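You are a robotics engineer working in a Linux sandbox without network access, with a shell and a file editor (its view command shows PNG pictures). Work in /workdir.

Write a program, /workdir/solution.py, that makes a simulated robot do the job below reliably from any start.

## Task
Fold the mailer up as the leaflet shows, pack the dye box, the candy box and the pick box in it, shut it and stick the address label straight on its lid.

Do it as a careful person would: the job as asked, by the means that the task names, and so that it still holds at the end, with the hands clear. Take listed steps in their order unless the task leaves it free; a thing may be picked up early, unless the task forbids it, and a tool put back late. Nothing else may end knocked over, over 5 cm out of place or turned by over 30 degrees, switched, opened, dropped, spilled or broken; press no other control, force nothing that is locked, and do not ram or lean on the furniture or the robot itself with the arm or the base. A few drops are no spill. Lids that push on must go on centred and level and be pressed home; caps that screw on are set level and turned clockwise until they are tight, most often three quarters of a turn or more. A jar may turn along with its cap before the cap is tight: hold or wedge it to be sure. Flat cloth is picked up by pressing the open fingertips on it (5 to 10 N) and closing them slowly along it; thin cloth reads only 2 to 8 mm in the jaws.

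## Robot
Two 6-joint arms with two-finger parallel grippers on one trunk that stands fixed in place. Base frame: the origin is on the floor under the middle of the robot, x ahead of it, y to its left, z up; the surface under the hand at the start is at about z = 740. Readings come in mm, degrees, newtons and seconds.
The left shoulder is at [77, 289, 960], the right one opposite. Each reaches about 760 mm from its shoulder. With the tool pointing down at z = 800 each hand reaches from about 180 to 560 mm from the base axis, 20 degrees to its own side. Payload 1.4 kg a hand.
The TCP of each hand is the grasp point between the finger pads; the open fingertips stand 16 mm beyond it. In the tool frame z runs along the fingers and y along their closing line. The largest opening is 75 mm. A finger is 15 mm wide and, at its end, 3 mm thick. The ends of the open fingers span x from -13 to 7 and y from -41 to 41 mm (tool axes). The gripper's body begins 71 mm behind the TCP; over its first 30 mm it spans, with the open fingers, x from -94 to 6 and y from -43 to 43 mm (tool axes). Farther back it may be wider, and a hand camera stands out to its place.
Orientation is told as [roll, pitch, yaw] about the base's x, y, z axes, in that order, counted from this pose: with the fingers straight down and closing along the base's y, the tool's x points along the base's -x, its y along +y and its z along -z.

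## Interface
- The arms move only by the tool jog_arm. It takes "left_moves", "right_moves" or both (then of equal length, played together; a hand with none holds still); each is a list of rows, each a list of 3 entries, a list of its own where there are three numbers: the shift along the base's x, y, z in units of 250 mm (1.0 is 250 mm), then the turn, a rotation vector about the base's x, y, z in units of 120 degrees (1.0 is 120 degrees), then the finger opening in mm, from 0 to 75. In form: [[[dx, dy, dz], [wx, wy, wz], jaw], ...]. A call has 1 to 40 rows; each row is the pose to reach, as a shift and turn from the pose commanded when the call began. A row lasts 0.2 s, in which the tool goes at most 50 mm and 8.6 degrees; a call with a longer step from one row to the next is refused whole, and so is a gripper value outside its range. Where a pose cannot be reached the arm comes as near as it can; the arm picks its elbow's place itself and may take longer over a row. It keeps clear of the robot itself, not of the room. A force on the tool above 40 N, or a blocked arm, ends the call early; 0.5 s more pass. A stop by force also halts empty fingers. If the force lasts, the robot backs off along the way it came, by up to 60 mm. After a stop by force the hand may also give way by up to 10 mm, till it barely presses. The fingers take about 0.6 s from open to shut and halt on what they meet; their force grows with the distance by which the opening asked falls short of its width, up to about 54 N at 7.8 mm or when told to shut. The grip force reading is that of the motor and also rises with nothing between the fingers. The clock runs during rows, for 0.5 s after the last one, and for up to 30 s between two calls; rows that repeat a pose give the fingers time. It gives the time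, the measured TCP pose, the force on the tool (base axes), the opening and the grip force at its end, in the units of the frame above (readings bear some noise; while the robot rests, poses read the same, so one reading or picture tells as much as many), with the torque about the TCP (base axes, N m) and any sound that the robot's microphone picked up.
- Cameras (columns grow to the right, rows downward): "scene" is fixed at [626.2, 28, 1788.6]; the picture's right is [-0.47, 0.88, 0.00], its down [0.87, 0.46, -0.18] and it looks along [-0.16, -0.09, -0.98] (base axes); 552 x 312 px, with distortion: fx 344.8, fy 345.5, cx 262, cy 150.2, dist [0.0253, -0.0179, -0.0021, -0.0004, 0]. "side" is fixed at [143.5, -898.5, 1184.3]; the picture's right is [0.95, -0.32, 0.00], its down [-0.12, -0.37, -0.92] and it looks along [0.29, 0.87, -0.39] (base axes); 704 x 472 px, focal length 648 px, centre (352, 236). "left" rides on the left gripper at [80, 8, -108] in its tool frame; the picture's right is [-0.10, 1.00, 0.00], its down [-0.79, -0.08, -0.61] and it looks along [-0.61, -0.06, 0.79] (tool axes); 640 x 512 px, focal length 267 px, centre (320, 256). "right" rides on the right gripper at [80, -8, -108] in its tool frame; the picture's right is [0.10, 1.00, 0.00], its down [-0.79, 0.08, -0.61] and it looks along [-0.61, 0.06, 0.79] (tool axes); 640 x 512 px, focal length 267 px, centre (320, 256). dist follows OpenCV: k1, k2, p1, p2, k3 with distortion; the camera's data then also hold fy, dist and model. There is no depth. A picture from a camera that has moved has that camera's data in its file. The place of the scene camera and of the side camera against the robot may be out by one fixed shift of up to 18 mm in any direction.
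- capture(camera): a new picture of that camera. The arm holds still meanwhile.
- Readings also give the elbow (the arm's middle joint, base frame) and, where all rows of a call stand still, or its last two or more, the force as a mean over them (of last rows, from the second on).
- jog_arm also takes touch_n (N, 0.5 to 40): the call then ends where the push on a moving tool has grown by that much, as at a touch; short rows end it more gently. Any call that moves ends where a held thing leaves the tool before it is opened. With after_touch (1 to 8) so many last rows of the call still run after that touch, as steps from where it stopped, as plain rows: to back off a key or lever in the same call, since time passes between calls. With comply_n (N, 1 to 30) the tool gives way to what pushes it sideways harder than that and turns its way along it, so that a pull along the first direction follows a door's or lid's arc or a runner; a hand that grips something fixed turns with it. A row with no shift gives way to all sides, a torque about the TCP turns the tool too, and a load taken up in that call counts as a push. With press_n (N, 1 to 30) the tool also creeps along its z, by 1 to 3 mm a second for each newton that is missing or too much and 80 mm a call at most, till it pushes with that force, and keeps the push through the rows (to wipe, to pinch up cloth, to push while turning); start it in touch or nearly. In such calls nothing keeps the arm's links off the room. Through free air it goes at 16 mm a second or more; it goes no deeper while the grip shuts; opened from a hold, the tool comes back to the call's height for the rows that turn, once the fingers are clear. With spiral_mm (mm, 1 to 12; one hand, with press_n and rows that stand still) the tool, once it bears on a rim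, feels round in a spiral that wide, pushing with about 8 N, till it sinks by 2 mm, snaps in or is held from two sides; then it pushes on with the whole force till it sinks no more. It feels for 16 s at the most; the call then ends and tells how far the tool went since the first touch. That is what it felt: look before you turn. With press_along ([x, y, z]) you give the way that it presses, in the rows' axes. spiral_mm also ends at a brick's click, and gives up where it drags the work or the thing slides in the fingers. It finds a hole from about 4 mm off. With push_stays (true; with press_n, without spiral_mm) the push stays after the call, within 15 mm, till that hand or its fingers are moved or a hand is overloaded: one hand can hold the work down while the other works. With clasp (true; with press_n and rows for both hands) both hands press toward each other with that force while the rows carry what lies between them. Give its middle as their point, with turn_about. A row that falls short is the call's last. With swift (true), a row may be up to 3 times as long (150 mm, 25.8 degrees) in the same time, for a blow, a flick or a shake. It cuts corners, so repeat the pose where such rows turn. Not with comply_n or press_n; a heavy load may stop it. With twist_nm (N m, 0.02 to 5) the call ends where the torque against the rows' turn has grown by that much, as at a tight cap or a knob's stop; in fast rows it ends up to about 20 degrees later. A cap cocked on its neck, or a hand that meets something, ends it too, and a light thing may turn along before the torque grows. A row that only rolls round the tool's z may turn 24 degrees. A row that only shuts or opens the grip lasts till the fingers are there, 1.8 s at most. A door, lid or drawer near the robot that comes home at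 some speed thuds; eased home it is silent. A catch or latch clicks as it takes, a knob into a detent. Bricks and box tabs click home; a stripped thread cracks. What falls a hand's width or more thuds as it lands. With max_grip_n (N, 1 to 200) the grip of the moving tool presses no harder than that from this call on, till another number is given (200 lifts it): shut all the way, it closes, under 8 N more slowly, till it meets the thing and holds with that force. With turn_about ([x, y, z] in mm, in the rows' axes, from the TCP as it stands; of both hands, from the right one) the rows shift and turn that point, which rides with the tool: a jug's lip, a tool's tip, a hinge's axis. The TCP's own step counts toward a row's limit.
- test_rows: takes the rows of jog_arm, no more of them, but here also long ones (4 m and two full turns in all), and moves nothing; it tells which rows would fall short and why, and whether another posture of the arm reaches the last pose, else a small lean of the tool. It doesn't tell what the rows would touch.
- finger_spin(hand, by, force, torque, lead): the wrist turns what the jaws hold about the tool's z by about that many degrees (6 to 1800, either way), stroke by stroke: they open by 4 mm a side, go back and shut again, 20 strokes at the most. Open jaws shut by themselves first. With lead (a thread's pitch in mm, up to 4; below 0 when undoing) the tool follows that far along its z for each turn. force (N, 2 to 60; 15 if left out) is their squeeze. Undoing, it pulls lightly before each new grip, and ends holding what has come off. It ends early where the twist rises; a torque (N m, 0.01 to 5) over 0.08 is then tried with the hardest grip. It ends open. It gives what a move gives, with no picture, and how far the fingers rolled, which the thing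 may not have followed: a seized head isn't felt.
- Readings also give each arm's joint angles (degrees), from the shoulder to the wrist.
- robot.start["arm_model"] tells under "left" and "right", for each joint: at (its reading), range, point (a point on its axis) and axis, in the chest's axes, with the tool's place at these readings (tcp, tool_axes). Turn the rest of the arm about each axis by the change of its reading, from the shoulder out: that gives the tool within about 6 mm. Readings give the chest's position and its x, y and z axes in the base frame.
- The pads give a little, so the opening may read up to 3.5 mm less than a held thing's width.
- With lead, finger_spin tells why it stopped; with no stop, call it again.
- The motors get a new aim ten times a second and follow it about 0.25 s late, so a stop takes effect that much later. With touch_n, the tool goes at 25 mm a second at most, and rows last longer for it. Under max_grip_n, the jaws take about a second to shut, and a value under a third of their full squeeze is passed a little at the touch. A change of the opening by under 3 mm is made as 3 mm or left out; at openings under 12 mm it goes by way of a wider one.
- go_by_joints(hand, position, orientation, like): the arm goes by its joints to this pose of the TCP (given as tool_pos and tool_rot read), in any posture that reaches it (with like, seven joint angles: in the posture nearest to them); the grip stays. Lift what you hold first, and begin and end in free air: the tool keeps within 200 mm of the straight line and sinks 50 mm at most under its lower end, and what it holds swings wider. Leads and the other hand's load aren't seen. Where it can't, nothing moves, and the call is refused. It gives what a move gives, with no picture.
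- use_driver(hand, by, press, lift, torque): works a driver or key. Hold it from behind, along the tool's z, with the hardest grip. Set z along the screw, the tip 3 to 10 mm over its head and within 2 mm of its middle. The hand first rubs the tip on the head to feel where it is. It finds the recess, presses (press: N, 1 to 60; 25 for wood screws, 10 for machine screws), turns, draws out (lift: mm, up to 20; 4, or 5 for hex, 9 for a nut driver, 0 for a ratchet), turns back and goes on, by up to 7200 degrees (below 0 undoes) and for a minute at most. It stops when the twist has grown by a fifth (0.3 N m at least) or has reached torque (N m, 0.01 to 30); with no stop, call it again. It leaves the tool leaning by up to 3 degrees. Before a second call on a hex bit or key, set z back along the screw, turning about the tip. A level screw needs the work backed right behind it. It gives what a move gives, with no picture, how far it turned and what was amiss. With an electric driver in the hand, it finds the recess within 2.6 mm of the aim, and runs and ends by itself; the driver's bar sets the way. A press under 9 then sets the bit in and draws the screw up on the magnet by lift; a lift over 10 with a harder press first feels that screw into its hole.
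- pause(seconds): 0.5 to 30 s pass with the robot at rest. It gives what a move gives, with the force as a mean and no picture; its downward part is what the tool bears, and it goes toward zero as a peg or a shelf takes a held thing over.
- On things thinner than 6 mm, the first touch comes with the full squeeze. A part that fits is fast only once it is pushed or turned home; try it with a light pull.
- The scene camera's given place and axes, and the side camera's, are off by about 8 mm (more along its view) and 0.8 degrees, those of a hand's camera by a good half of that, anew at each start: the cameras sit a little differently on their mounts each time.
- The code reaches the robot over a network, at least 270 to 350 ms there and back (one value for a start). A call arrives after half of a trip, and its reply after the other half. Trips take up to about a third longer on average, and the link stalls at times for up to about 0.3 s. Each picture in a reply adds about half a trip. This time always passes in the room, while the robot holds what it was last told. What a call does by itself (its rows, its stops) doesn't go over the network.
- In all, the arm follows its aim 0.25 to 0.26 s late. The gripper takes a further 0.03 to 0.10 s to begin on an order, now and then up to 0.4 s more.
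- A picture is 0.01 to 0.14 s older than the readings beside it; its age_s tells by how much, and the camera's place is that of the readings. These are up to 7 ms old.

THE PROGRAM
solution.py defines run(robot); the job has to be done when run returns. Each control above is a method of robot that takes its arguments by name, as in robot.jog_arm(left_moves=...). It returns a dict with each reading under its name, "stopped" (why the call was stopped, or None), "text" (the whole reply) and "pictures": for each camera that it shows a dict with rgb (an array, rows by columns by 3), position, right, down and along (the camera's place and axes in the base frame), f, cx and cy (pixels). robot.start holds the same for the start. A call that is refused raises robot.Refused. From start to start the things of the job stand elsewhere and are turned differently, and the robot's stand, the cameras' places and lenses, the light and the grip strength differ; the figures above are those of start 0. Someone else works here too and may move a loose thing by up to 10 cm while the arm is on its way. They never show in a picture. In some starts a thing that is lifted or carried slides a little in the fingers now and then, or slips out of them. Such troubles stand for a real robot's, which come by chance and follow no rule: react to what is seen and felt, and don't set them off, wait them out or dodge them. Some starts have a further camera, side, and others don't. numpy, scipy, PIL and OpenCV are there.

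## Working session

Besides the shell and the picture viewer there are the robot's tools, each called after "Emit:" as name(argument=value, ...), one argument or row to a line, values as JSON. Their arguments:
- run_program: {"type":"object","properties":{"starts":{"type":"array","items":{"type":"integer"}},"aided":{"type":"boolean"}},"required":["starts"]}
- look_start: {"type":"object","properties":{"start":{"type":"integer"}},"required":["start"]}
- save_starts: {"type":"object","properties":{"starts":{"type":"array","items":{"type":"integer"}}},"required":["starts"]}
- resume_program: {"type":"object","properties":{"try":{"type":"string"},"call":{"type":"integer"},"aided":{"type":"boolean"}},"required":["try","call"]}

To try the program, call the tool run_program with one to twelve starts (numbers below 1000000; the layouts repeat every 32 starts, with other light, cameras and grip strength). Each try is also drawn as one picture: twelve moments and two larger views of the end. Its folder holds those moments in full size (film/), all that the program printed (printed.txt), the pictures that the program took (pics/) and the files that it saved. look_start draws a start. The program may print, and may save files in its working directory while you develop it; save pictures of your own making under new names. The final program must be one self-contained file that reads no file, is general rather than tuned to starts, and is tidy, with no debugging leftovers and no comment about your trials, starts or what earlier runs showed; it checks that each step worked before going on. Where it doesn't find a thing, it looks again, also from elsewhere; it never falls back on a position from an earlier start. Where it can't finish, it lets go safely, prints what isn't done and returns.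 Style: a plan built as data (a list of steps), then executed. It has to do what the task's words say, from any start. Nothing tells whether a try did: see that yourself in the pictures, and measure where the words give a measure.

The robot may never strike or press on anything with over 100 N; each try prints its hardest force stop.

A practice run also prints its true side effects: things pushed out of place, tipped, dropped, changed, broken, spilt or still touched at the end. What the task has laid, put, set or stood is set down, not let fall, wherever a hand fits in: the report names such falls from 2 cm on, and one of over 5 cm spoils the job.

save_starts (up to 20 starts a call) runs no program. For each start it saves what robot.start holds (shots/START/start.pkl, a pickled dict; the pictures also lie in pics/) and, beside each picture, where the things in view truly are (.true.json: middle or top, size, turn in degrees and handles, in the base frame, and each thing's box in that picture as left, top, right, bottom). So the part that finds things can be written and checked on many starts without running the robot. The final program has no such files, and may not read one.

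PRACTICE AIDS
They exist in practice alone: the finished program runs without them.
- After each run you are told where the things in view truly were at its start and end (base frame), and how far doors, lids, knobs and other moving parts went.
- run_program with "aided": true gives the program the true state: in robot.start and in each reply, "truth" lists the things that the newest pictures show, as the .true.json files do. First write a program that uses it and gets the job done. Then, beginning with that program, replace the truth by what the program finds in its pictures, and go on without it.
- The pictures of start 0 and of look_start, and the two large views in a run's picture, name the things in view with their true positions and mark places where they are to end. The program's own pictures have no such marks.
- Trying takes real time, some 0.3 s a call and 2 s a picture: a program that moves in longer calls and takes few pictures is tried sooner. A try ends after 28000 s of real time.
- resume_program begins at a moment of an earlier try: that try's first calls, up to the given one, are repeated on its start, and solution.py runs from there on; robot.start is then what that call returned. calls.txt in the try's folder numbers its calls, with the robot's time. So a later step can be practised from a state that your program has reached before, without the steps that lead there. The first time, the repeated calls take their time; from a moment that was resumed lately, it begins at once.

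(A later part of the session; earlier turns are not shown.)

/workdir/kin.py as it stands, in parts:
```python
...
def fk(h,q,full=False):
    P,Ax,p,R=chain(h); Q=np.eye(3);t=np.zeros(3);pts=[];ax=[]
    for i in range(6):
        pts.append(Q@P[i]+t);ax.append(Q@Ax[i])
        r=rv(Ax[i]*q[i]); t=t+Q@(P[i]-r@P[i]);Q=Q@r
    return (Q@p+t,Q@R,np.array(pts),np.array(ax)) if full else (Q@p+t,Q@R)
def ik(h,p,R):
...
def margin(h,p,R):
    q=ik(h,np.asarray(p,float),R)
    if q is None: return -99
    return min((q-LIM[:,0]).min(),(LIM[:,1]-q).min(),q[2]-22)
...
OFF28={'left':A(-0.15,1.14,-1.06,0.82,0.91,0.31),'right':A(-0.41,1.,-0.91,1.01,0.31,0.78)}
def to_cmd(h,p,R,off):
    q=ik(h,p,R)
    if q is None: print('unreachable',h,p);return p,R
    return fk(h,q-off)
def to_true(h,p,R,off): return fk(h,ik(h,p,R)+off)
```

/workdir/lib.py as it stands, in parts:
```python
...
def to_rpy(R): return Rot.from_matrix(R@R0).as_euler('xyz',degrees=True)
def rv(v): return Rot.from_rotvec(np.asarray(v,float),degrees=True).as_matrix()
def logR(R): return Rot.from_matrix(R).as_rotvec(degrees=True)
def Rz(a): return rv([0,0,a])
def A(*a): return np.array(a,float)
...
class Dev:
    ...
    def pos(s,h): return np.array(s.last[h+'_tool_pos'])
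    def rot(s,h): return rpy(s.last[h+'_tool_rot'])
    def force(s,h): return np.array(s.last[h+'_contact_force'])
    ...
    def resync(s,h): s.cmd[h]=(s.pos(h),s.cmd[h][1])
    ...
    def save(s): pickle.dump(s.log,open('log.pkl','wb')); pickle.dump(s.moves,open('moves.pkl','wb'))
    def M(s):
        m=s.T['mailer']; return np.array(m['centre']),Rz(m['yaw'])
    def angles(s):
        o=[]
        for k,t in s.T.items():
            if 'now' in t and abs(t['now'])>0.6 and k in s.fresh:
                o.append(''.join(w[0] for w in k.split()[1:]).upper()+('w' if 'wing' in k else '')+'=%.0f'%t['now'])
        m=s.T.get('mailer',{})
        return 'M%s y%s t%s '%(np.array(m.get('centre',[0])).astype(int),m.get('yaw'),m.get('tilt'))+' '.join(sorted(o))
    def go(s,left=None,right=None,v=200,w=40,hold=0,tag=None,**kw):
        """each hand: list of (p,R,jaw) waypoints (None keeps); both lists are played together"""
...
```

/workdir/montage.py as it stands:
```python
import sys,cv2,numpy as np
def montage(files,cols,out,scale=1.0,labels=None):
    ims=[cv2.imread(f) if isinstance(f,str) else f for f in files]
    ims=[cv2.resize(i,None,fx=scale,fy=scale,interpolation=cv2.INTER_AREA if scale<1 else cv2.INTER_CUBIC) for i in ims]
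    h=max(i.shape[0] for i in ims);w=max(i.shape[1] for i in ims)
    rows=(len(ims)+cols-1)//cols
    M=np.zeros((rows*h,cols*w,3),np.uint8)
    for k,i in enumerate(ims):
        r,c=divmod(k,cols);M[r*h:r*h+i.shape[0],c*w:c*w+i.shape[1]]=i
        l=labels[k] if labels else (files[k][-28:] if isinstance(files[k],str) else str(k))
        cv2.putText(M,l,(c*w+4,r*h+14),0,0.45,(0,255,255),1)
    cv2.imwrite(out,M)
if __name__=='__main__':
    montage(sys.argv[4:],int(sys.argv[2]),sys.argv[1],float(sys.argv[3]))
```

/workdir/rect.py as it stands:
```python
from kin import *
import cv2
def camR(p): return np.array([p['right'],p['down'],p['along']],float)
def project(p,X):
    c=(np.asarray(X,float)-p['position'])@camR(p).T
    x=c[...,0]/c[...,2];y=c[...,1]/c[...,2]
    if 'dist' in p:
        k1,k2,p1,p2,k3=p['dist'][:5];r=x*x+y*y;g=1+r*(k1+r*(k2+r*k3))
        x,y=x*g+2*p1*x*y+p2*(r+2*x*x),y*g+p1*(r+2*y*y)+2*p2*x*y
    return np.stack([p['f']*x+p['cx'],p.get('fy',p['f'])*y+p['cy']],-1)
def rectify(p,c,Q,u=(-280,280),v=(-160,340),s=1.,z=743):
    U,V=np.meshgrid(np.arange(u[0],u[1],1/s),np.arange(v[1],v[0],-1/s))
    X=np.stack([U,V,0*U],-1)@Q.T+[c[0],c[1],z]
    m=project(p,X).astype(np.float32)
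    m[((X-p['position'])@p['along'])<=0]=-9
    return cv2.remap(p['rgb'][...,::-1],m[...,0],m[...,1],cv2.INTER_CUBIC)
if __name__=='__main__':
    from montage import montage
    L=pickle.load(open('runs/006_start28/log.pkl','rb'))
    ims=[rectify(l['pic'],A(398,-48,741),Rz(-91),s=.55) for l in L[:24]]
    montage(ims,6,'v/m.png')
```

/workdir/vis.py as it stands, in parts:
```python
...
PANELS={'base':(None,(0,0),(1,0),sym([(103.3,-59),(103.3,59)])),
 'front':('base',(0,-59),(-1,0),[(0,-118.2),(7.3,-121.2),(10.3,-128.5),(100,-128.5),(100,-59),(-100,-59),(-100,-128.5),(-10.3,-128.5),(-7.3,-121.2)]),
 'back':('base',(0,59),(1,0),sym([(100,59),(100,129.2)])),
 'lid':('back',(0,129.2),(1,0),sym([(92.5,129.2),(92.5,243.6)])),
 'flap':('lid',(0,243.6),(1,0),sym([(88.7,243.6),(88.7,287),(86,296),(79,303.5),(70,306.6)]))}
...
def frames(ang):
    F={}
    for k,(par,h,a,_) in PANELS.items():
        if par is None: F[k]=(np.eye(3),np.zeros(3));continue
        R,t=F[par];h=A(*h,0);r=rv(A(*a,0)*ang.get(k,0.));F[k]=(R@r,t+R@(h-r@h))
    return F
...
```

View /workdir/v/m1.png

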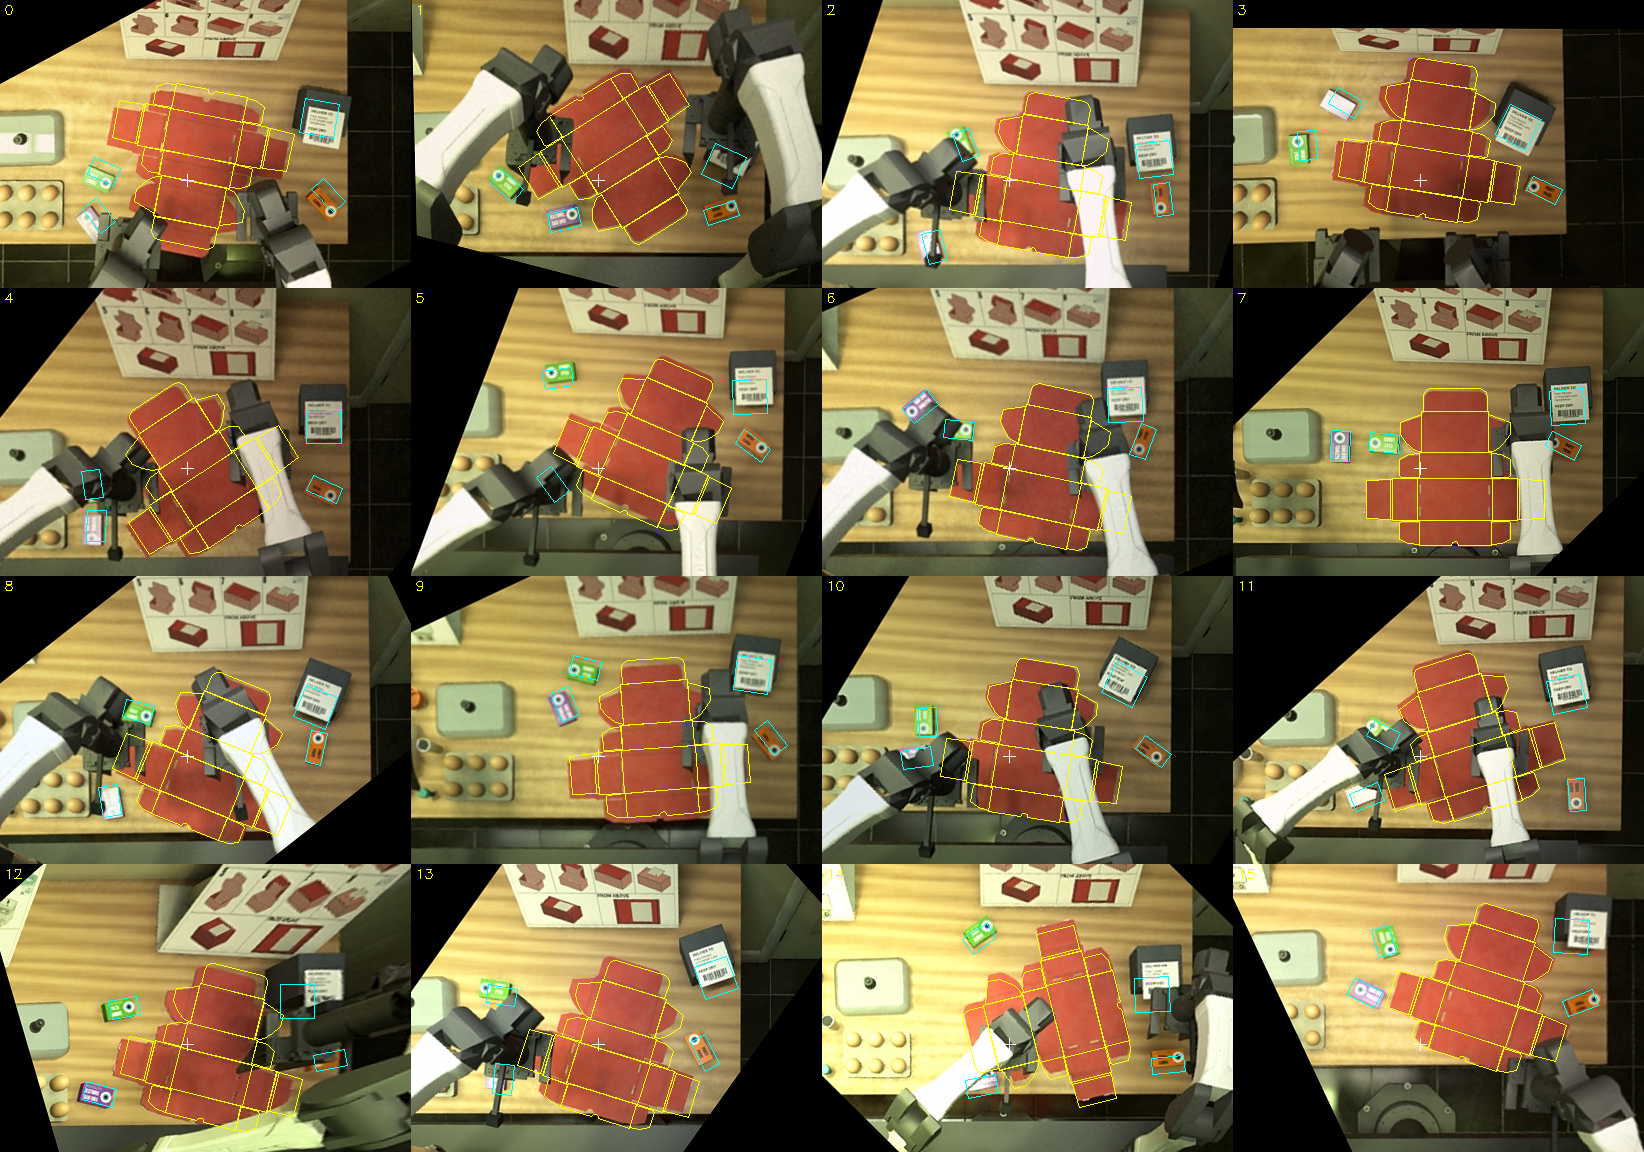

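View /workdir/v/m2.png

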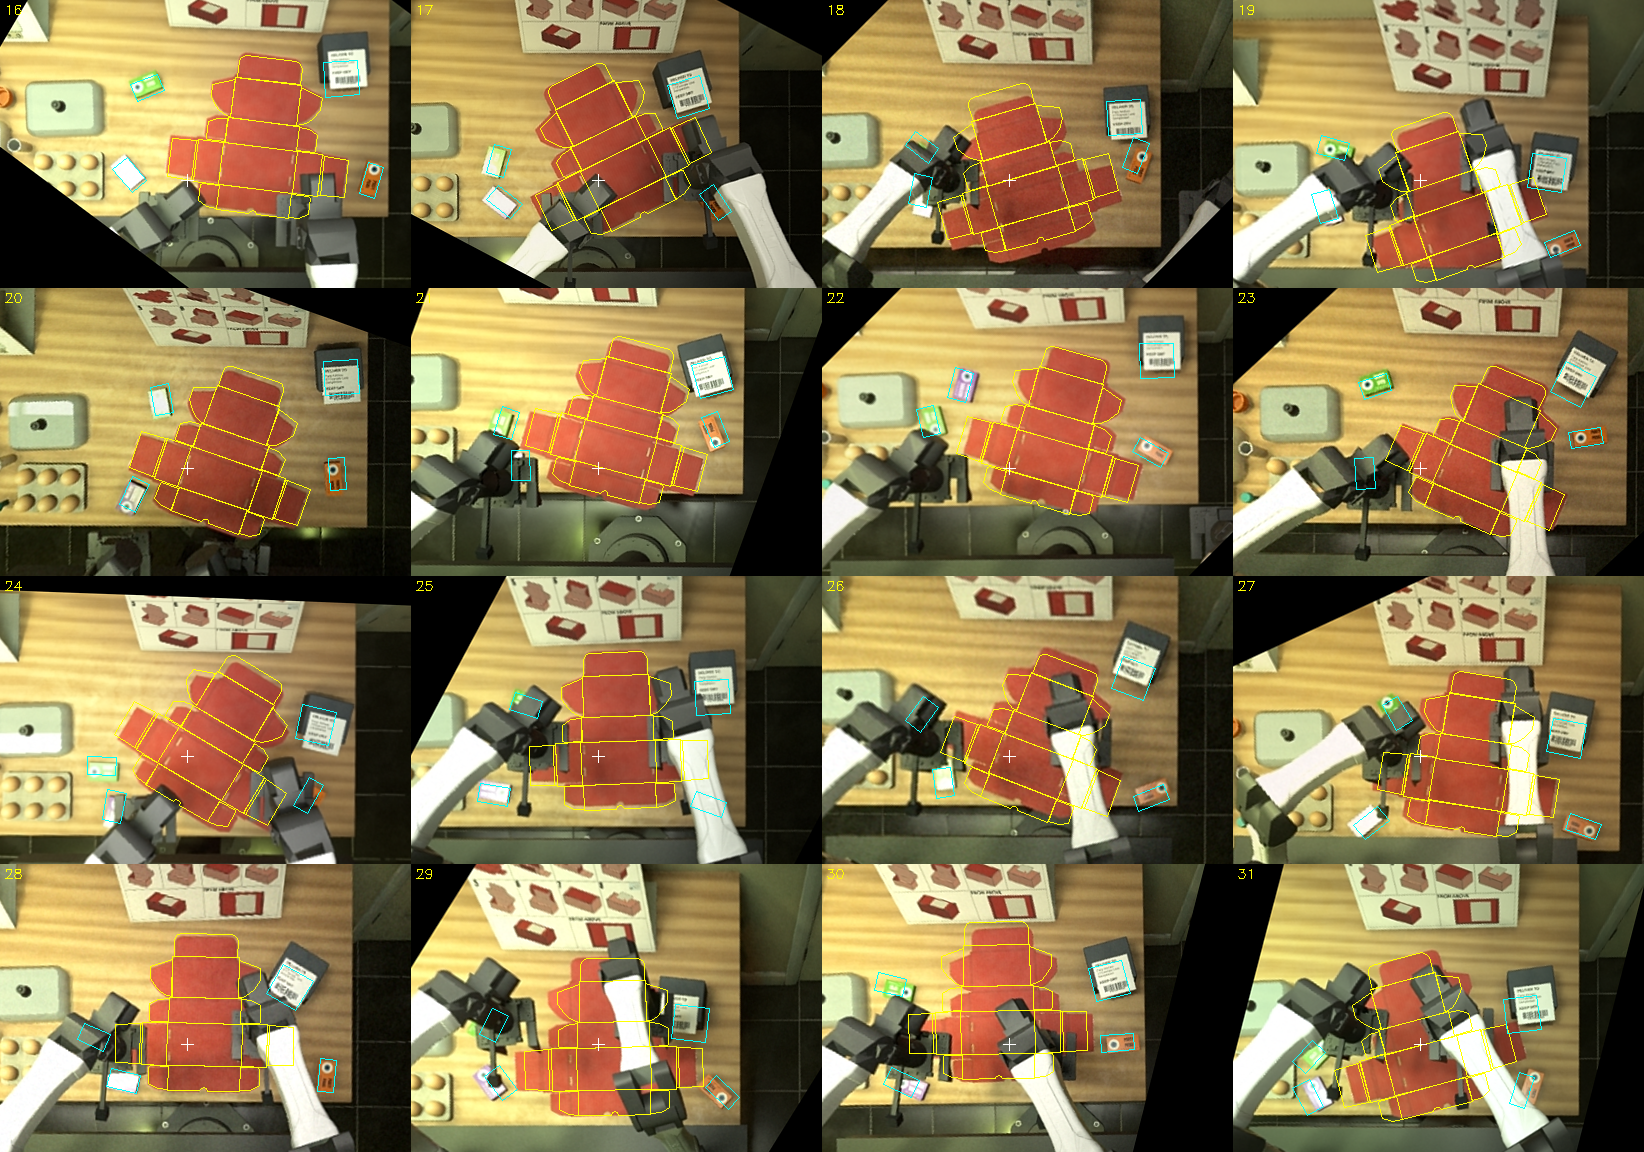

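```bash
cd /workdir; cat > geo.py <<'E'
"""offline clearance checker and drawing (development only)"""
from vis import *
from scipy.spatial import ConvexHull
import itertools
def box(x,y,z): return np.array(list(itertools.product(x,y,z)),float)
SEC=[(16,-5.5,2),(-6,-29,5.5),(-28,-56,14),(-44,-94,23),(-55,-94,24.5)]
def grip_parts(jaw):
    o={}
    for s in(1,-1):
        for i,(a,b) in enumerate(zip(SEC,SEC[1:])):
            o['f%d%+d'%(i,s)]=np.vstack([box((x,6.5),(s*jaw/2,s*(jaw/2+t)),(z,)) for z,x,t in(a,b)])
    o['body']=box((-94,7),(-43,43),(-53,-81))
    c=np.radians(np.arange(0,360,45))
    o['motor']=np.array([(-44+30*np.cos(a),30*np.sin(a),z) for a in c for z in(-81,-205)])
    o['stick']=box((-15,80),(-6,6),(-119,-131));o['cam']=box((76,108),(-20,20),(-106,-140))
    return o
def capsule(a,b,r):
    d=(b-a)/np.linalg.norm(b-a);e=np.cross(d,[.3,.5,.8]);e/=np.linalg.norm(e);f=np.cross(d,e)
    c=np.radians(np.arange(0,360,45))
    return np.array([p+r*(np.cos(t)*e+np.sin(t)*f) for t in c for p in(a,b)]+[a-d*r*.7,b+d*r*.7])
def arm_parts(h,p,R,jaw):
    o={k:v@R.T+p for k,v in grip_parts(jaw).items()};q=ik(h,p,R)
    if q is not None:
        _,_,P,Ax=fk(h,q,True)
        o['upper']=capsule(P[1],P[2],48);o['fore']=capsule(P[2],P[3],38);o['wrist']=capsule(P[3],P[4],38)
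    return o
def mailer_parts(c,Q,ang):
    o={}
    for k,(R,t) in frames(ang).items():
        o[k]=(np.array([(*a,z) for a in PANELS[k][3] for z in(-1.4,1.4)])@R.T+t)@Q.T+c
    return o
def gap(a,b):
    """distance between convex point sets, negative when they overlap"""
    ca,cb=a.mean(0),b.mean(0);far=np.linalg.norm(ca-cb)-np.linalg.norm(a-ca,axis=1).max()-np.linalg.norm(b-cb,axis=1).max()
    if far>60: return far
    E=ConvexHull((a[:,None]-b[None]).reshape(-1,3),qhull_options='QJ').equations
    return E[:,3].max()
def clear(Aa,Bb,lim=10,n=4):
    o=sorted((round(gap(a,b)),k,l) for k,a in Aa.items() for l,b in Bb.items())
    seen=set();r=[]
    for g,k,l in o:
        if g<lim and l not in seen: seen.add(l);r.append('%s/%s %d'%(k,l,g))
    return r[:n]
def view(groups,c,az,el,s=1.,size=(460,420),z0=60):
    im=np.full((size[1],size[0],3),235,np.uint8)
    al=A(np.cos(np.radians(el))*np.cos(np.radians(az)),np.cos(np.radians(el))*np.sin(np.radians(az)),-np.sin(np.radians(el)))
    r=A(np.sin(np.radians(az)),-np.cos(np.radians(az)),0);dn=np.cross(al,r);zb=np.full(size[::-1],1e9)
    Y,X=np.mgrid[:size[1],:size[0]]
    for col,parts in groups:
        for k,P in parts.items():
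            W=(P-c-A(0,0,z0))@np.array([r,dn,al]).T*s+A(size[0]/2,size[1]/2,0);H=ConvexHull(W,qhull_options='QJ')
            for tri,e in zip(H.simplices,H.equations):
                if e[2]>-.02: continue
                m=np.zeros(size[::-1],np.uint8);cv2.fillConvexPoly(m,W[tri,:2].round().astype(np.int32),1)
                i=np.nonzero(m);z=-(e[0]*i[1]+e[1]*i[0]+e[3])/e[2];ok=z<zb[i];i=(i[0][ok],i[1][ok]);zb[i]=z[ok]
                im[i]=np.array(col)*(.6+.4*abs(e[:3]@A(.35,.55,.75)))
    return im
E
cat > rig.py <<'E'
"""aided development rig: poses in the mailer frame"""
from kin import *
TIP=16.
SGN={'right':1,'left':-1}
BASE_R=np.array([[0,-1,0],[-1,0,0],[0,0,-1.]]).T
def orient(s,yaw=0,out=0,back=0): return rv([back,s*out,0])@Rz(s*yaw)@BASE_R
def pose(h,c,Q,u,v,z,yaw=0,out=0,back=0,jaw=0,f=0):
    """tip at (u,v,z), mirrored for the left hand; f=+1 means the outer (yaw 0) or rear (yaw 90) finger"""
    s=SGN[h];R=Q@orient(s,yaw,out,back)
    return A(c[0],c[1],740)+Q@A(s*u,v,z)-R@A(0,-s*f*jaw/2,TIP),R,jaw
class Rig(Dev):
    off=OFF28
    def look(s): s.c,s.Q=s.M()
    def w(s,h,*a,**k):
        p,R,j=pose(h,s.c,s.Q,*a,**k);return (*to_cmd(h,p,R,s.off[h]),j)
    def mv(s,h,*W,**kw):
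        return s.go(**{h:[s.w(h,*x) for x in W]},**kw)
    def D(s,h,u,v,z): return s.Q@A(SGN[h]*u,v,z)
    def tip(s,h,f=0):
        p,R=to_true(h,s.pos(h),s.rot(h),s.off[h]);t=(p+R@A(0,-SGN[h]*f*s.jaw[h]/2,TIP)-A(*s.c[:2],740))@s.Q;t[0]*=SGN[h];return t
    def rel(s,h,d,**kw): return s.go(**{h:(s.cmd[h][0]+d,)},**kw)
    def touch(s,h,depth=35):
        s.resync(h);return s.rel(h,A(0,0,-depth),touch_n=4)
    def hold(s,h,u,v,*o,n=14):
        s.mv(h,(u,v,60,*o),(u,v,16,*o),hold=1);s.touch(h);s.go(**{h:(None,)},hold=7,press_n=n,press_along=[0,0,-1],push_stays=True)
    def up(s,h,dz=50,**kw):
        s.go(**{h:(s.pos(h)+A(0,0,dz),)},v=120,hold=1,**kw);s.resync(h)
    def say(s,tag,h=None,f=0):
        print(tag,'t=%.0f'%s.last['time'],*(['tip',s.tip(h,f).round().astype(int),'F',s.force(h).round().astype(int),'j%.1f'%s.last[h+'_opening']] if h else []),s.angles())
E
python3 - <<'E'
import sys; sys.path.insert(0,'/workdir')
from geo import *; from rig import *
from montage import montage
Q=Rz(-90)
print(to_rpy(Q@orient(1)),to_rpy(Q@orient(1,90)),(Q@orient(1,0,50))[:,2],(Q@orient(1,0,0,50))[:,2])
def chk(name,h,*a):
    print(name,[round(margin(h,*pose(h,A(x,0,0),Q,*a)[:2])) for x in(235,280,320,360,410)])
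for nm,a in dict(front0=(40,-140,-15,90,0,50),front0b=(40,-140,-15,60,20,40),front90=(40,-62,50,90,0,50),front140=(40,-22,34,90,0,50),hold=(190,-20,3),hold90=(190,0,3,90),side=(254,0,0),side50=(250,0,8,0,50),side90=(104,-20,110,0,50),roll=(80,-35,25),ear=(160,90,0),earp=(100,100,35),earp2=(100,100,35,0,0,-15),earup=(100,25,45,0,0,45),base=(0,0,3),base2=(-40,0,3,0,25),wing=(130,70,135,0,30),wing2=(130,70,135,90,60),wing3=(130,70,135,0,60),flap=(0,70,225,90,0,20),flap2=(40,70,225,0,70,0),flap3=(60,60,225,90,70,0)).items(): chk(nm,'right',*a)
c=A(320,0,741.4)
G=[((60,60,200),mailer_parts(c,Q,dict(front=80,back=90,lid=-5,fearR=90,fearL=80,bearR=90,bearL=90,outerR=90,topR=90,innerR=45))),((130,130,130),arm_parts('right',*pose('right',c,Q,55,-38,30,0,0,0,55,-1))),((170,150,110),arm_parts('left',*pose('left',c,Q,100,22,42,0,0,42,3)))]
print(clear(G[1][1],G[0][1]),clear(G[2][1],G[0][1]),clear(G[1][1],G[2][1],60))
montage([view(G,c,az,el,.8) for az,el in((0,20),(90,10),(0,89))],3,'v/m.png')
E
```

```text
[0. 0. 0.] [ 0.  0. 90.] [-0.   0.8 -0.6] [ 0.8  0.  -0.6]
front0 [42, 39, 38, 38, 40]
front0b [30, 25, 23, 23, 26]
front90 [38, 38, 39, 41, 44]
front140 [38, 39, 41, 44, 47]
hold [29, 39, 49, 57, 51]
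hold90 [31, 40, 48, 55, 52]
side [28, 39, 49, 57, 50]
side50 [39, 42, 41, 40, 40]
side90 [22, 33, 39, 39, 39]
roll [45, 53, 53, 48, 42]
ear [58, 53, 47, 40, 28]
earp [47, 42, 35, 27, -99]
earp2 [29, 20, 10, -99, -99]
earup [22, 26, 31, 37, 46]
base [54, 49, 45, 39, 30]
base2 [52, 61, 69, 66, 57]
wing [47, 44, 39, 34, 25]
wing2 [29, 29, 29, 28, 28]
wing3 [28, 28, 28, 28, 28]
flap [20, 19, 17, 13, -99]
flap2 [24, 23, 22, 21, 21]
flap3 [26, 24, 23, 22, 21]
['f0+1/innerR -1', 'f2+1/lid 3', 'f2-1/wingR 3', 'f0-1/outerR 5'] ['f0+1/bearL 0', 'f1+1/fearL 9'] []
```

View /workdir/v/m.png

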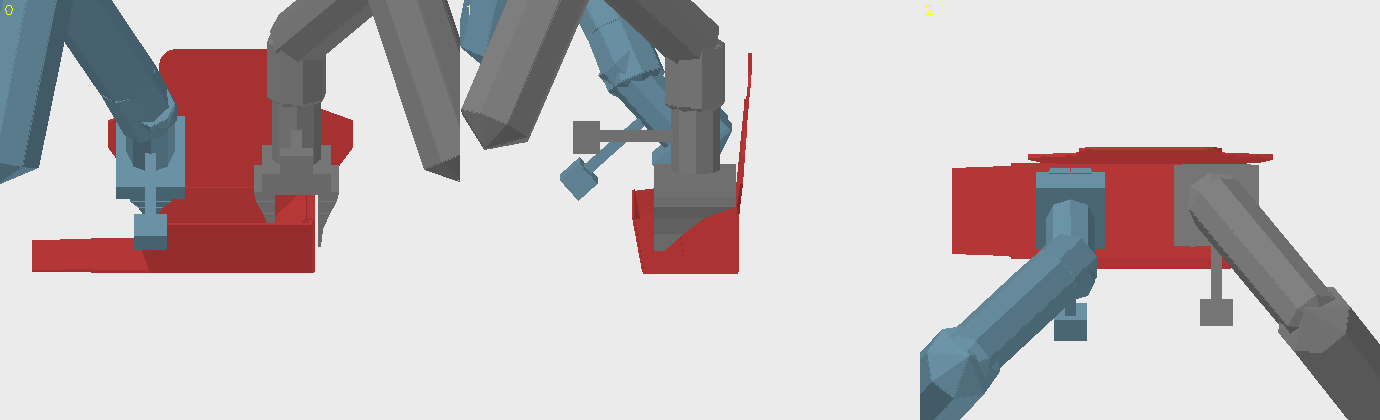

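```bash
cd /workdir; cat > solution.py <<'E'
import sys; sys.path.insert(0,'/workdir')
from rig import *
def run(robot):
    d=Rig(robot);d.look()
    b=d.T['dye box'];R=rpy([0,0,b['yaw']+90]);p=A(*b['centre'][:2],740+16+4)
    W=lambda p,R,j:(*to_cmd('left',p,R,d.off['left']),j)
    d.go(left=[W(p+A(0,0,70),R,75),W(p,R,75)],hold=2)
    r=d.go(left=(None,None,0),hold=5,max_grip_n=12);print(r['left_opening'],r['left_gripper_force'])
    q=A(515,250,760);R2=rpy([0,0,70])
    d.go(left=[W(p+A(0,0,50),R,0),W(q+A(0,0,50),R2,0),W(q,R2,0)],hold=2)
    d.go(left=(None,None,70),hold=3,max_grip_n=200);d.up('left',120);d.cap('scene');print(d.T['dye box']['centre'])
    d.hold('right',0,20,0,0,0,50,n=8);d.say('hold','right')
    d.rel('right',A(-80,18,0),v=40,press_n=8,press_along=[0,0,-1]);d.say('dragged','right')
    d.up('right',80);d.cap('scene');d.look();d.cap('side')
    d.hold('left',190,-10,60,0,0,70);d.say('hold','left')
    o=(90,0,50)
    d.mv('right',(40,-165,80,*o),(40,-160,-22,*o),(40,-112,-14,*o),hold=1);d.say('under','right');d.cap('side')
    d.mv('right',(40,-112,30,*o),v=40);d.say('lifted','right')
    arc=lambda t,r=50:(40,-59-r*np.cos(np.radians(t))-1.5*np.sin(np.radians(t)),1.4+r*np.sin(np.radians(t))-1.5*np.cos(np.radians(t)),*o)
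    for t,hd in((90,2),(120,2),(140,2),(140,25),(155,2),(170,2)):
        d.mv('right',*[arc(a) for a in np.linspace(60,t,5)],v=60,hold=hd);d.say('at %d'%t,'right')
        if t>150:d.cap('side')
        d.mv('right',*[arc(a) for a in np.linspace(t,35,5)],v=80,hold=2);d.say('   back')
    d.cap('side');d.save()
E
```

```text
(no output)
```

Emit:
run_program(
  starts=[28],
  aided=true,
)

```text
start 28: the program crashed; ended at 51 s after 27 calls; force stops 0; side effects: pk box left side is still touched; pk box left roll is still touched; pk box left inner is still touched; picture: runs/022_start28/film.png
truly, at the start (base frame, mm): mailer middle [398.0, -48.0, 741.0], turned -91.0 degrees; dye box middle [297.0, 176.0, 748.0], turned -103.0 degrees; mailer inside top [402.0, -48.0, 743.0], turned -91.0 degrees; candy box middle [419.0, 259.0, 748.0], turned -114.0 degrees; pick box middle [312.0, -389.0, 748.0], turned 175.0 degrees; address label middle [557.0, -285.0, 815.0], turned -121.0 degrees; mailer left front ear middle [308.0, 79.0, 741.0], turned to -0.0 degrees (shut 90.0, open 0.0); mailer right front ear middle [303.0, -173.0, 741.0], turned to -0.0 degrees (shut 90.0, open 0.0); mailer right outer wall middle [396.0, -187.0, 741.0], turned to -0.0 degrees (shut 90.0, open 0.0); mailer right wall top middle [395.0, -225.0, 741.0], turned to 0.0 degrees (shut 90.0, open 0.0); mailer left wall top middle [401.0, 128.0, 741.0], turned to 0.0 degrees (shut 90.0, open 0.0); mailer left outer wall middle [400.0, 90.0, 741.0], turned to -0.0 degrees (shut 90.0, open 0.0); mailer right inner wall middle [395.0, -263.0, 741.0], turned to 0.0 degrees (shut 90.0, open 0.0); mailer left inner wall middle [402.0, 166.0, 741.0], turned to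 0.0 degrees (shut 90.0, open 0.0); mailer right back ear middle [489.0, -176.0, 741.0], turned to 0.0 degrees (shut 90.0, open 0.0); mailer front wall middle [304.0, -47.0, 741.0], turned to 0.0 degrees (shut 90.0, open 0.0)
truly, at the end (base frame, mm): mailer middle [357.0, -36.0, 742.0], turned -92.0 degrees; dye box middle [281.0, 178.0, 748.0], turned -97.0 degrees; mailer inside top [361.0, -36.0, 743.0], turned -92.0 degrees; candy box middle [419.0, 259.0, 748.0], turned -114.0 degrees; pick box middle [312.0, -389.0, 748.0], turned 175.0 degrees; address label middle [557.0, -285.0, 815.0], turned -121.0 degrees; mailer left wall top middle [362.0, 141.0, 741.0], turned to -0.1 degrees (shut 90.0, open 0.0); mailer left inner wall middle [364.0, 179.0, 741.0], turned to 0.1 degrees (shut 90.0, open 0.0); mailer left outer wall middle [361.0, 103.0, 741.0], turned to -0.0 degrees (shut 90.0, open 0.0); mailer left front ear middle [268.0, 93.0, 742.0], turned to 0.0 degrees (shut 90.0, open 0.0); mailer front wall middle [263.0, -33.0, 742.0], turned to 0.1 degrees (shut 90.0, open 0.0); mailer left back ear middle [453.0, 87.0, 742.0], turned to 0.0 degrees (shut 90.0, open 0.0); mailer back wall middle [451.0, -39.0, 741.0], turned to 0.0 degrees (shut 90.0, open 0.0); mailer right front ear middle [260.0, -159.0, 742.0], turned to 0.0 degrees (shut 90.0, open 0.0); mailer right outer wall middle [352.0, -174.0, 742.0], turned to -0.0 degrees (shut 90.0, open 0.0); mailer right back ear middle [445.0, -165.0, 742.0], turned to 0.0 degrees (shut 90.0, open 0.0)
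truly, parts that move: mailer left front ear turns from 90 (shut) to 0 (open) degrees: -0 at the start, -0 to -0 on the way, 0 at the end; mailer right front ear turns from 90 (shut) to 0 (open) degrees: -0 at the start, -0 to -0 on the way, 0 at the end; mailer right outer wall turns from 90 (shut) to 0 (open) degrees: -0 at the start, -0 to -0 on the way, -0 at the end; mailer right wall top turns from 90 (shut) to 0 (open) degrees: 0 at the start, 0 to 0 on the way, 0 at the end; mailer left wall top turns from 90 (shut) to 0 (open) degrees: 0 at the start, -0.1 to 0.1 on the way, -0.1 at the end; mailer left outer wall turns from 90 (shut) to 0 (open) degrees: -0 at the start, -0 to -0 on the way, -0 at the end; mailer right inner wall turns from 90 (shut) to 0 (open) degrees: 0 at the start, 0 to 0 on the way, 0 at the end; mailer left inner wall turns from 90 (shut) to 0 (open) degrees: 0 at the start, 0 to 0.1 on the way, 0.1 at the end
ow 1 (row 1: the arm would meet the other arm; short by 8.0 mm and 6.0 degrees)']
lifted t=44 tip [  2 -31  84] F [ 2  3 -1] j0.0 M[357 -36 742] y-92.0 t0 
   ! None ['right hand out of reach, approached as far as the arm can: row 1 (row 1: the arm would meet the other arm; short by 9.0 mm and 8.0 degrees)']
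at 90 t=45 tip [  2 -31  84] F [ 3  4 -1] j0.0 M[357 -36 742] y-92.0 t0 
   ! None ['right hand out of reach, approached as far as the arm can: row 1 (row 1: the arm would meet the other arm; short by 6.0 mm and 8.0 degrees)']
   back t=46 M[357 -36 742] y-92.0 t0 
   ! None ['right hand out of reach, approached as far as the arm can: row 1 (row 1: the arm would meet the other arm; short by 8.0 mm and 8.0 degrees)']
at 120 t=47 tip [  2 -31  84] F [2 3 0] j0.0 M[357 -36 742] y-92.0 t0 
   ! None ['right hand out of reach, approached as far as the arm can: row 1 (row 1: the arm would meet the other arm; short by 6.0 mm and 8.0 degrees)']
   back t=48 M[357 -36 742] y-92.0 t0 
   ! None ['right hand out of reach, approached as far as the arm can: row 1 (row 1: the arm would meet the other arm; short by 8.0 mm and 8.0 degrees)']
at 140 t=49 tip [  2 -31  84] F [ 2  2 -1] j0.0 M[357 -36 742] y-92.0 t0 
   ! None ['right hand out of reach, approached as far as the arm can: row 1 (row 1: the arm would meet the other arm; short by 6.0 mm and 8.0 degrees)']
   back t=50 M[357 -36 742] y-92.0 t0 
   ! None ['right hand out of reach, approached as far as the arm can: row 1 (row 1: the arm would meet the other arm; short by 8.0 mm and 8.0 degrees)']
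Traceback (most recent call last):
  File "solution.py", line 21, in run
    d.mv('right',*[arc(a) for a in np.linspace(60,t,5)],v=60,hold=hd);d.say('at %d'%t,'right')
    ~~~~^^^^^^^^^^^^^^^^^^^^^^^^^^^^^^^^^^^^^^^^^^^^^^^^^^^^^^^^^^^^^
  File "/workdir/rig.py", line 17, in mv
    return s.go(**{h:[s.w(h,*x) for x in W]},**kw)
           ~~~~^^^^^^^^^^^^^^^^^^^^^^^^^^^^^^^^^^^
  File "/workdir/lib.py", line 62, in go
    r=s.r.jog_arm(**mv,**kw); s.note(r)
Refused: row 1 steps farther than a row can; nothing moved
```

```bash
cd /workdir; head -22 runs/022_start28/printed.txt | cut -c1-210; python3 montage.py v/m.png 2 1 runs/022_start28/pics/*_side.png  runs/022_start28/film/0[12]*
```

```text
64.7 7.4
[297.0, 175.0, 748.0]
hold t=26 tip [ 1 18  0] F [ 3  3 10] j49.9 M[398 -48 741] y-91.0 t0 
dragged t=29 tip [-19 -45   3] F [6 1 8] j49.9 M[357 -36 741] y-92.0 t0 
   ! None ['left hand out of reach, approached as far as the arm can: row 17 (row 17: the arm would meet the other arm; short by 7.0 mm and 5.0 degrees)']
hold t=41 tip [194  -7  -1] F [-2 -3 20] j69.9 M[357 -36 742] y-92.0 t0 
   ! None ['right hand out of reach, approached as far as the arm can: row 3 (row 3: the arm would meet the other arm; short by 14.0 mm and 8.0 degrees)']
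under t=42 tip [  1 -32  84] F [ 3  5 -2] j0.0 M[357 -36 742] y-92.0 t0 
   ! None ['right hand out of reach, approached as far as the arm can: row 1 (row 1: the arm would meet the other arm; short by 8.0 mm and 6.0 degrees)']
lifted t=44 tip [  2 -31  84] F [ 2  3 -1] j0.0 M[357 -36 742] y-92.0 t0 
   ! None ['right hand out of reach, approached as far as the arm can: row 1 (row 1: the arm would meet the other arm; short by 9.0 mm and 8.0 degrees)']
at 90 t=45 tip [  2 -31  84] F [ 3  4 -1] j0.0 M[357 -36 742] y-92.0 t0 
   ! None ['right hand out of reach, approached as far as the arm can: row 1 (row 1: the arm would meet the other arm; short by 6.0 mm and 8.0 degrees)']
   back t=46 M[357 -36 742] y-92.0 t0 
   ! None ['right hand out of reach, approached as far as the arm can: row 1 (row 1: the arm would meet the other arm; short by 8.0 mm and 8.0 degrees)']
at 120 t=47 tip [  2 -31  84] F [2 3 0] j0.0 M[357 -36 742] y-92.0 t0 
   ! None ['right hand out of reach, approached as far as the arm can: row 1 (row 1: the arm would meet the other arm; short by 6.0 mm and 8.0 degrees)']
   back t=48 M[357 -36 742] y-92.0 t0 
   ! None ['right hand out of reach, approached as far as the arm can: row 1 (row 1: the arm would meet the other arm; short by 8.0 mm and 8.0 degrees)']
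at 140 t=49 tip [  2 -31  84] F [ 2  2 -1] j0.0 M[357 -36 742] y-92.0 t0 
   ! None ['right hand out of reach, approached as far as the arm can: row 1 (row 1: the arm would meet the other arm; short by 6.0 mm and 8.0 degrees)']
   back t=50 M[357 -36 742] y-92.0 t0 
```

View /workdir/v/m.png

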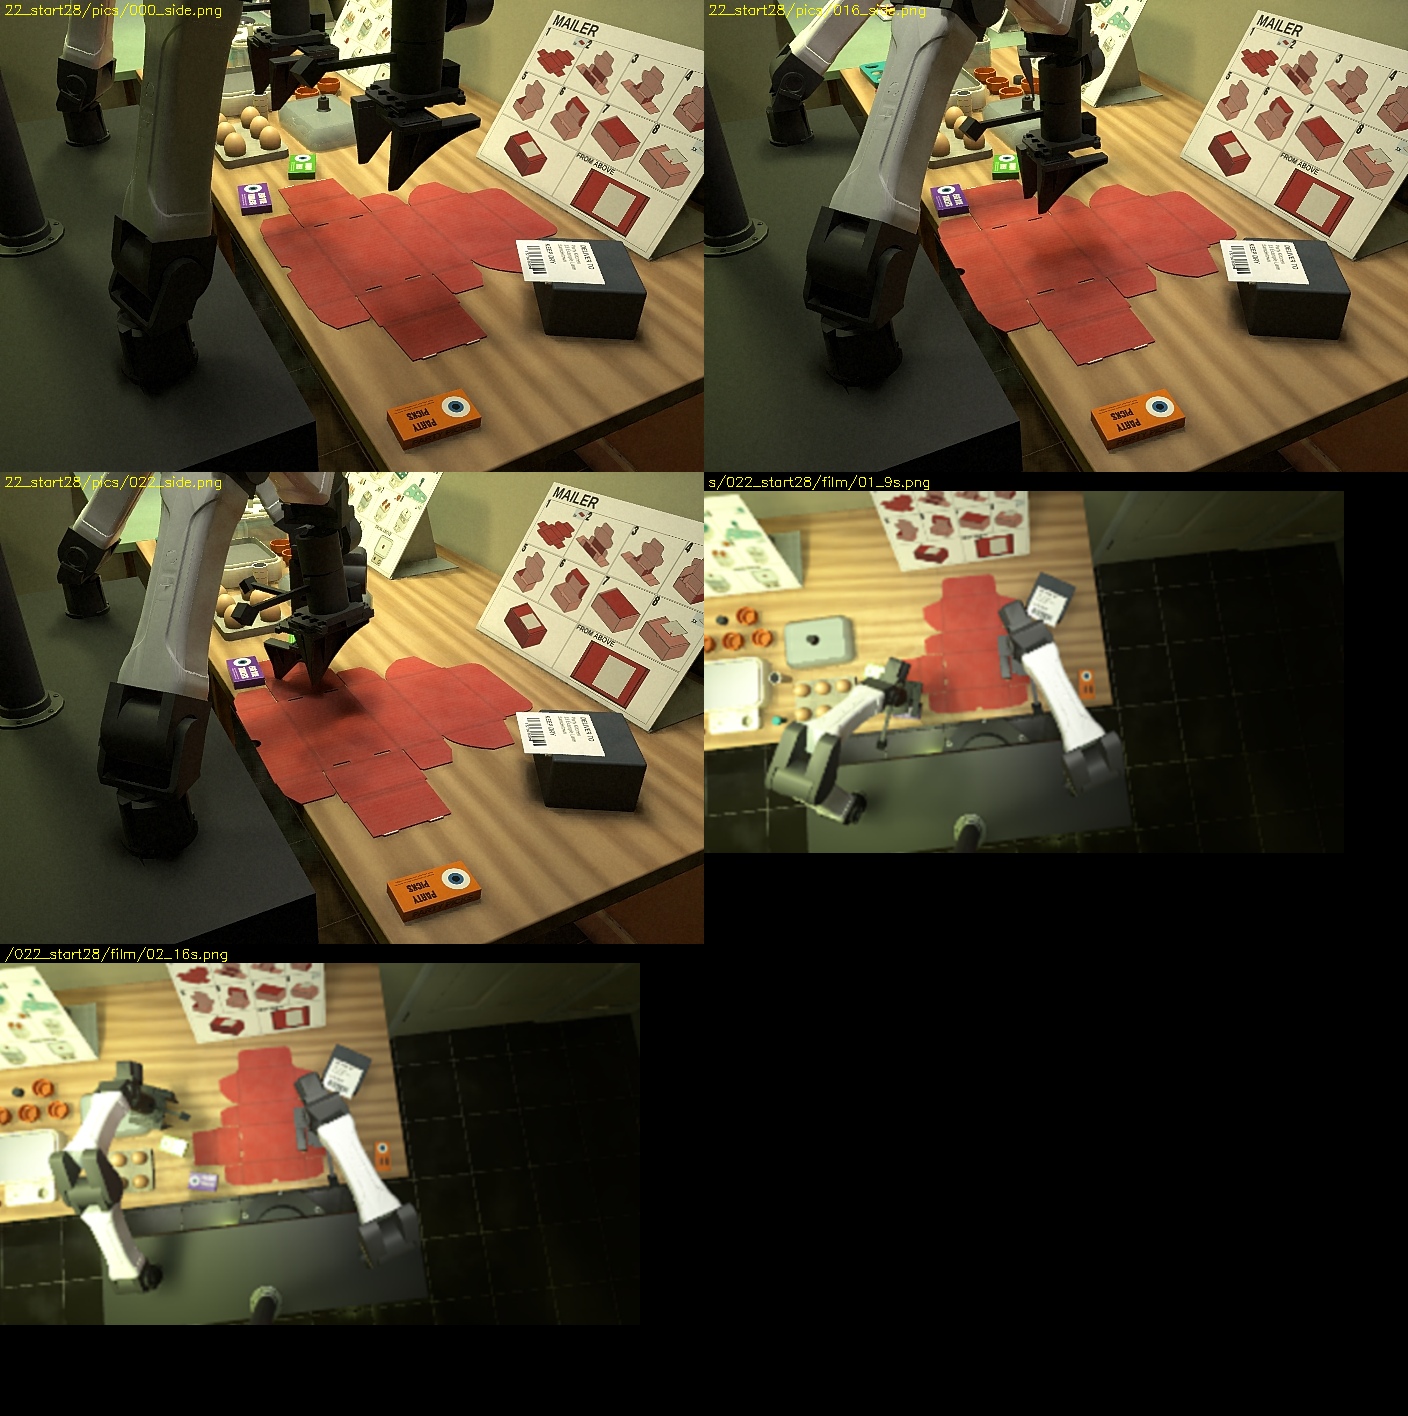

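```bash
cd /workdir; cat > solution.py <<'E'
import sys; sys.path.insert(0,'/workdir')
from rig import *
def run(robot):
    d=Rig(robot);rng=np.random.default_rng(0);Q=Rz(-90);out=[]
    for k in range(150):
        c=A(rng.uniform(260,400),0,0);mv={};W={}
        for h in HANDS:
            o=(rng.choice([0,0,45,90,-45]),rng.choice([0,0,25,50]),rng.choice([0,0,25,45]),rng.choice([0,0,70]))
            v,z=rng.uniform(-100,80),rng.uniform(10,120)
            W[h]=[pose(h,c,Q,u,v,z,*o) for u in np.linspace(190,-5,40)]
            mv[h+'_moves']=[[((p-d.cmd[h][0])/250).tolist(),(logR(R@d.cmd[h][1].T)/120).tolist(),float(j)] for p,R,j in W[h]]
        try: r=robot.test_rows(**mv)
        except robot.Refused as e: print('refused',str(e)[:100]);continue
        if k<3: print(r['text'][:700])
        out.append((W,r['text']))
    pickle.dump(out,open('probe.pkl','wb'))
E
```

```text
(no output)
```

Emit:
run_program(
  starts=[28],
  aided=true,
)

```text
start 28: the program ran to its end; ended at 49 s after 150 calls; force stops 0; side effects: none; picture: runs/023_start28/film.png
truly, at the start (base frame, mm): mailer middle [398.0, -48.0, 741.0], turned -91.0 degrees; dye box middle [297.0, 176.0, 748.0], turned -103.0 degrees; mailer inside top [402.0, -48.0, 743.0], turned -91.0 degrees; candy box middle [419.0, 259.0, 748.0], turned -114.0 degrees; pick box middle [312.0, -389.0, 748.0], turned 175.0 degrees; address label middle [557.0, -285.0, 815.0], turned -121.0 degrees; mailer left front ear middle [308.0, 79.0, 741.0], turned to -0.0 degrees (shut 90.0, open 0.0); mailer right front ear middle [303.0, -173.0, 741.0], turned to -0.0 degrees (shut 90.0, open 0.0); mailer right outer wall middle [396.0, -187.0, 741.0], turned to -0.0 degrees (shut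 90.0, open 0.0); mailer right wall top middle [395.0, -225.0, 741.0], turned to 0.0 degrees (shut 90.0, open 0.0); mailer left wall top middle [401.0, 128.0, 741.0], turned to 0.0 degrees (shut 90.0, open 0.0); mailer left outer wall middle [400.0, 90.0, 741.0], turned to -0.0 degrees (shut 90.0, open 0.0); mailer right inner wall middle [395.0, -263.0, 741.0], turned to 0.0 degrees (shut 90.0, open 0.0); mailer left inner wall middle [402.0, 166.0, 741.0], turned to 0.0 degrees (shut 90.0, open 0.0); mailer right back ear middle [489.0, -176.0, 741.0], turned to 0.0 degrees (shut 90.0, open 0.0); mailer front wall middle [304.0, -47.0, 741.0], turned to 0.0 degrees (shut 90.0, open 0.0)
truly, at the end (base frame, mm): mailer middle [398.0, -48.0, 741.0], turned -91.0 degrees; dye box middle [297.0, 176.0, 748.0], turned -103.0 degrees; mailer inside top [402.0, -48.0, 743.0], turned -91.0 degrees; candy box middle [419.0, 259.0, 748.0], turned -114.0 degrees; pick box middle [312.0, -389.0, 748.0], turned 175.0 degrees; address label middle [557.0, -285.0, 815.0], turned -121.0 degrees; mailer left front ear middle [308.0, 79.0, 741.0], turned to -0.0 degrees (shut 90.0, open 0.0); mailer right front ear middle [303.0, -173.0, 741.0], turned to -0.0 degrees (shut 90.0, open 0.0); mailer right outer wall middle [396.0, -187.0, 741.0], turned to -0.0 degrees (shut 90.0, open 0.0); mailer right wall top middle [395.0, -225.0, 741.0], turned to 0.0 degrees (shut 90.0, open 0.0); mailer left wall top middle [401.0, 128.0, 741.0], turned to 0.0 degrees (shut 90.0, open 0.0); mailer left outer wall middle [400.0, 90.0, 741.0], turned to -0.0 degrees (shut 90.0, open 0.0); mailer right inner wall middle [395.0, -263.0, 741.0], turned to 0.0 degrees (shut 90.0, open 0.0); mailer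 left inner wall middle [402.0, 166.0, 741.0], turned to 0.0 degrees (shut 90.0, open 0.0); mailer right back ear middle [489.0, -176.0, 741.0], turned to 0.0 degrees (shut 90.0, open 0.0); mailer front wall middle [304.0, -47.0, 741.0], turned to 0.0 degrees (shut 90.0, open 0.0)
truly, parts that move: mailer left front ear turns from 90 (shut) to 0 (open) degrees: -0 at the start, -0 to -0 on the way, -0 at the end; mailer right front ear turns from 90 (shut) to 0 (open) degrees: -0 at the start, -0 to -0 on the way, -0 at the end; mailer right outer wall turns from 90 (shut) to 0 (open) degrees: -0 at the start, -0 to -0 on the way, -0 at the end; mailer right wall top turns from 90 (shut) to 0 (open) degrees: 0 at the start, 0 to 0 on the way, 0 at the end; mailer left wall top turns from 90 (shut) to 0 (open) degrees: 0 at the start, 0 to 0 on the way, 0 at the end; mailer left outer wall turns from 90 (shut) to 0 (open) degrees: -0 at the start, -0 to -0 on the way, -0 at the end; mailer right inner wall turns from 90 (shut) to 0 (open) degrees: 0 at the start, 0 to 0 on the way, 0 at the end; mailer left inner wall turns from 90 (shut) to 0 (open) degrees: 0 at the start, 0 to 0 on the way, 0 at the end
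every row is in reach
every row is in reach
every row is in reach
```

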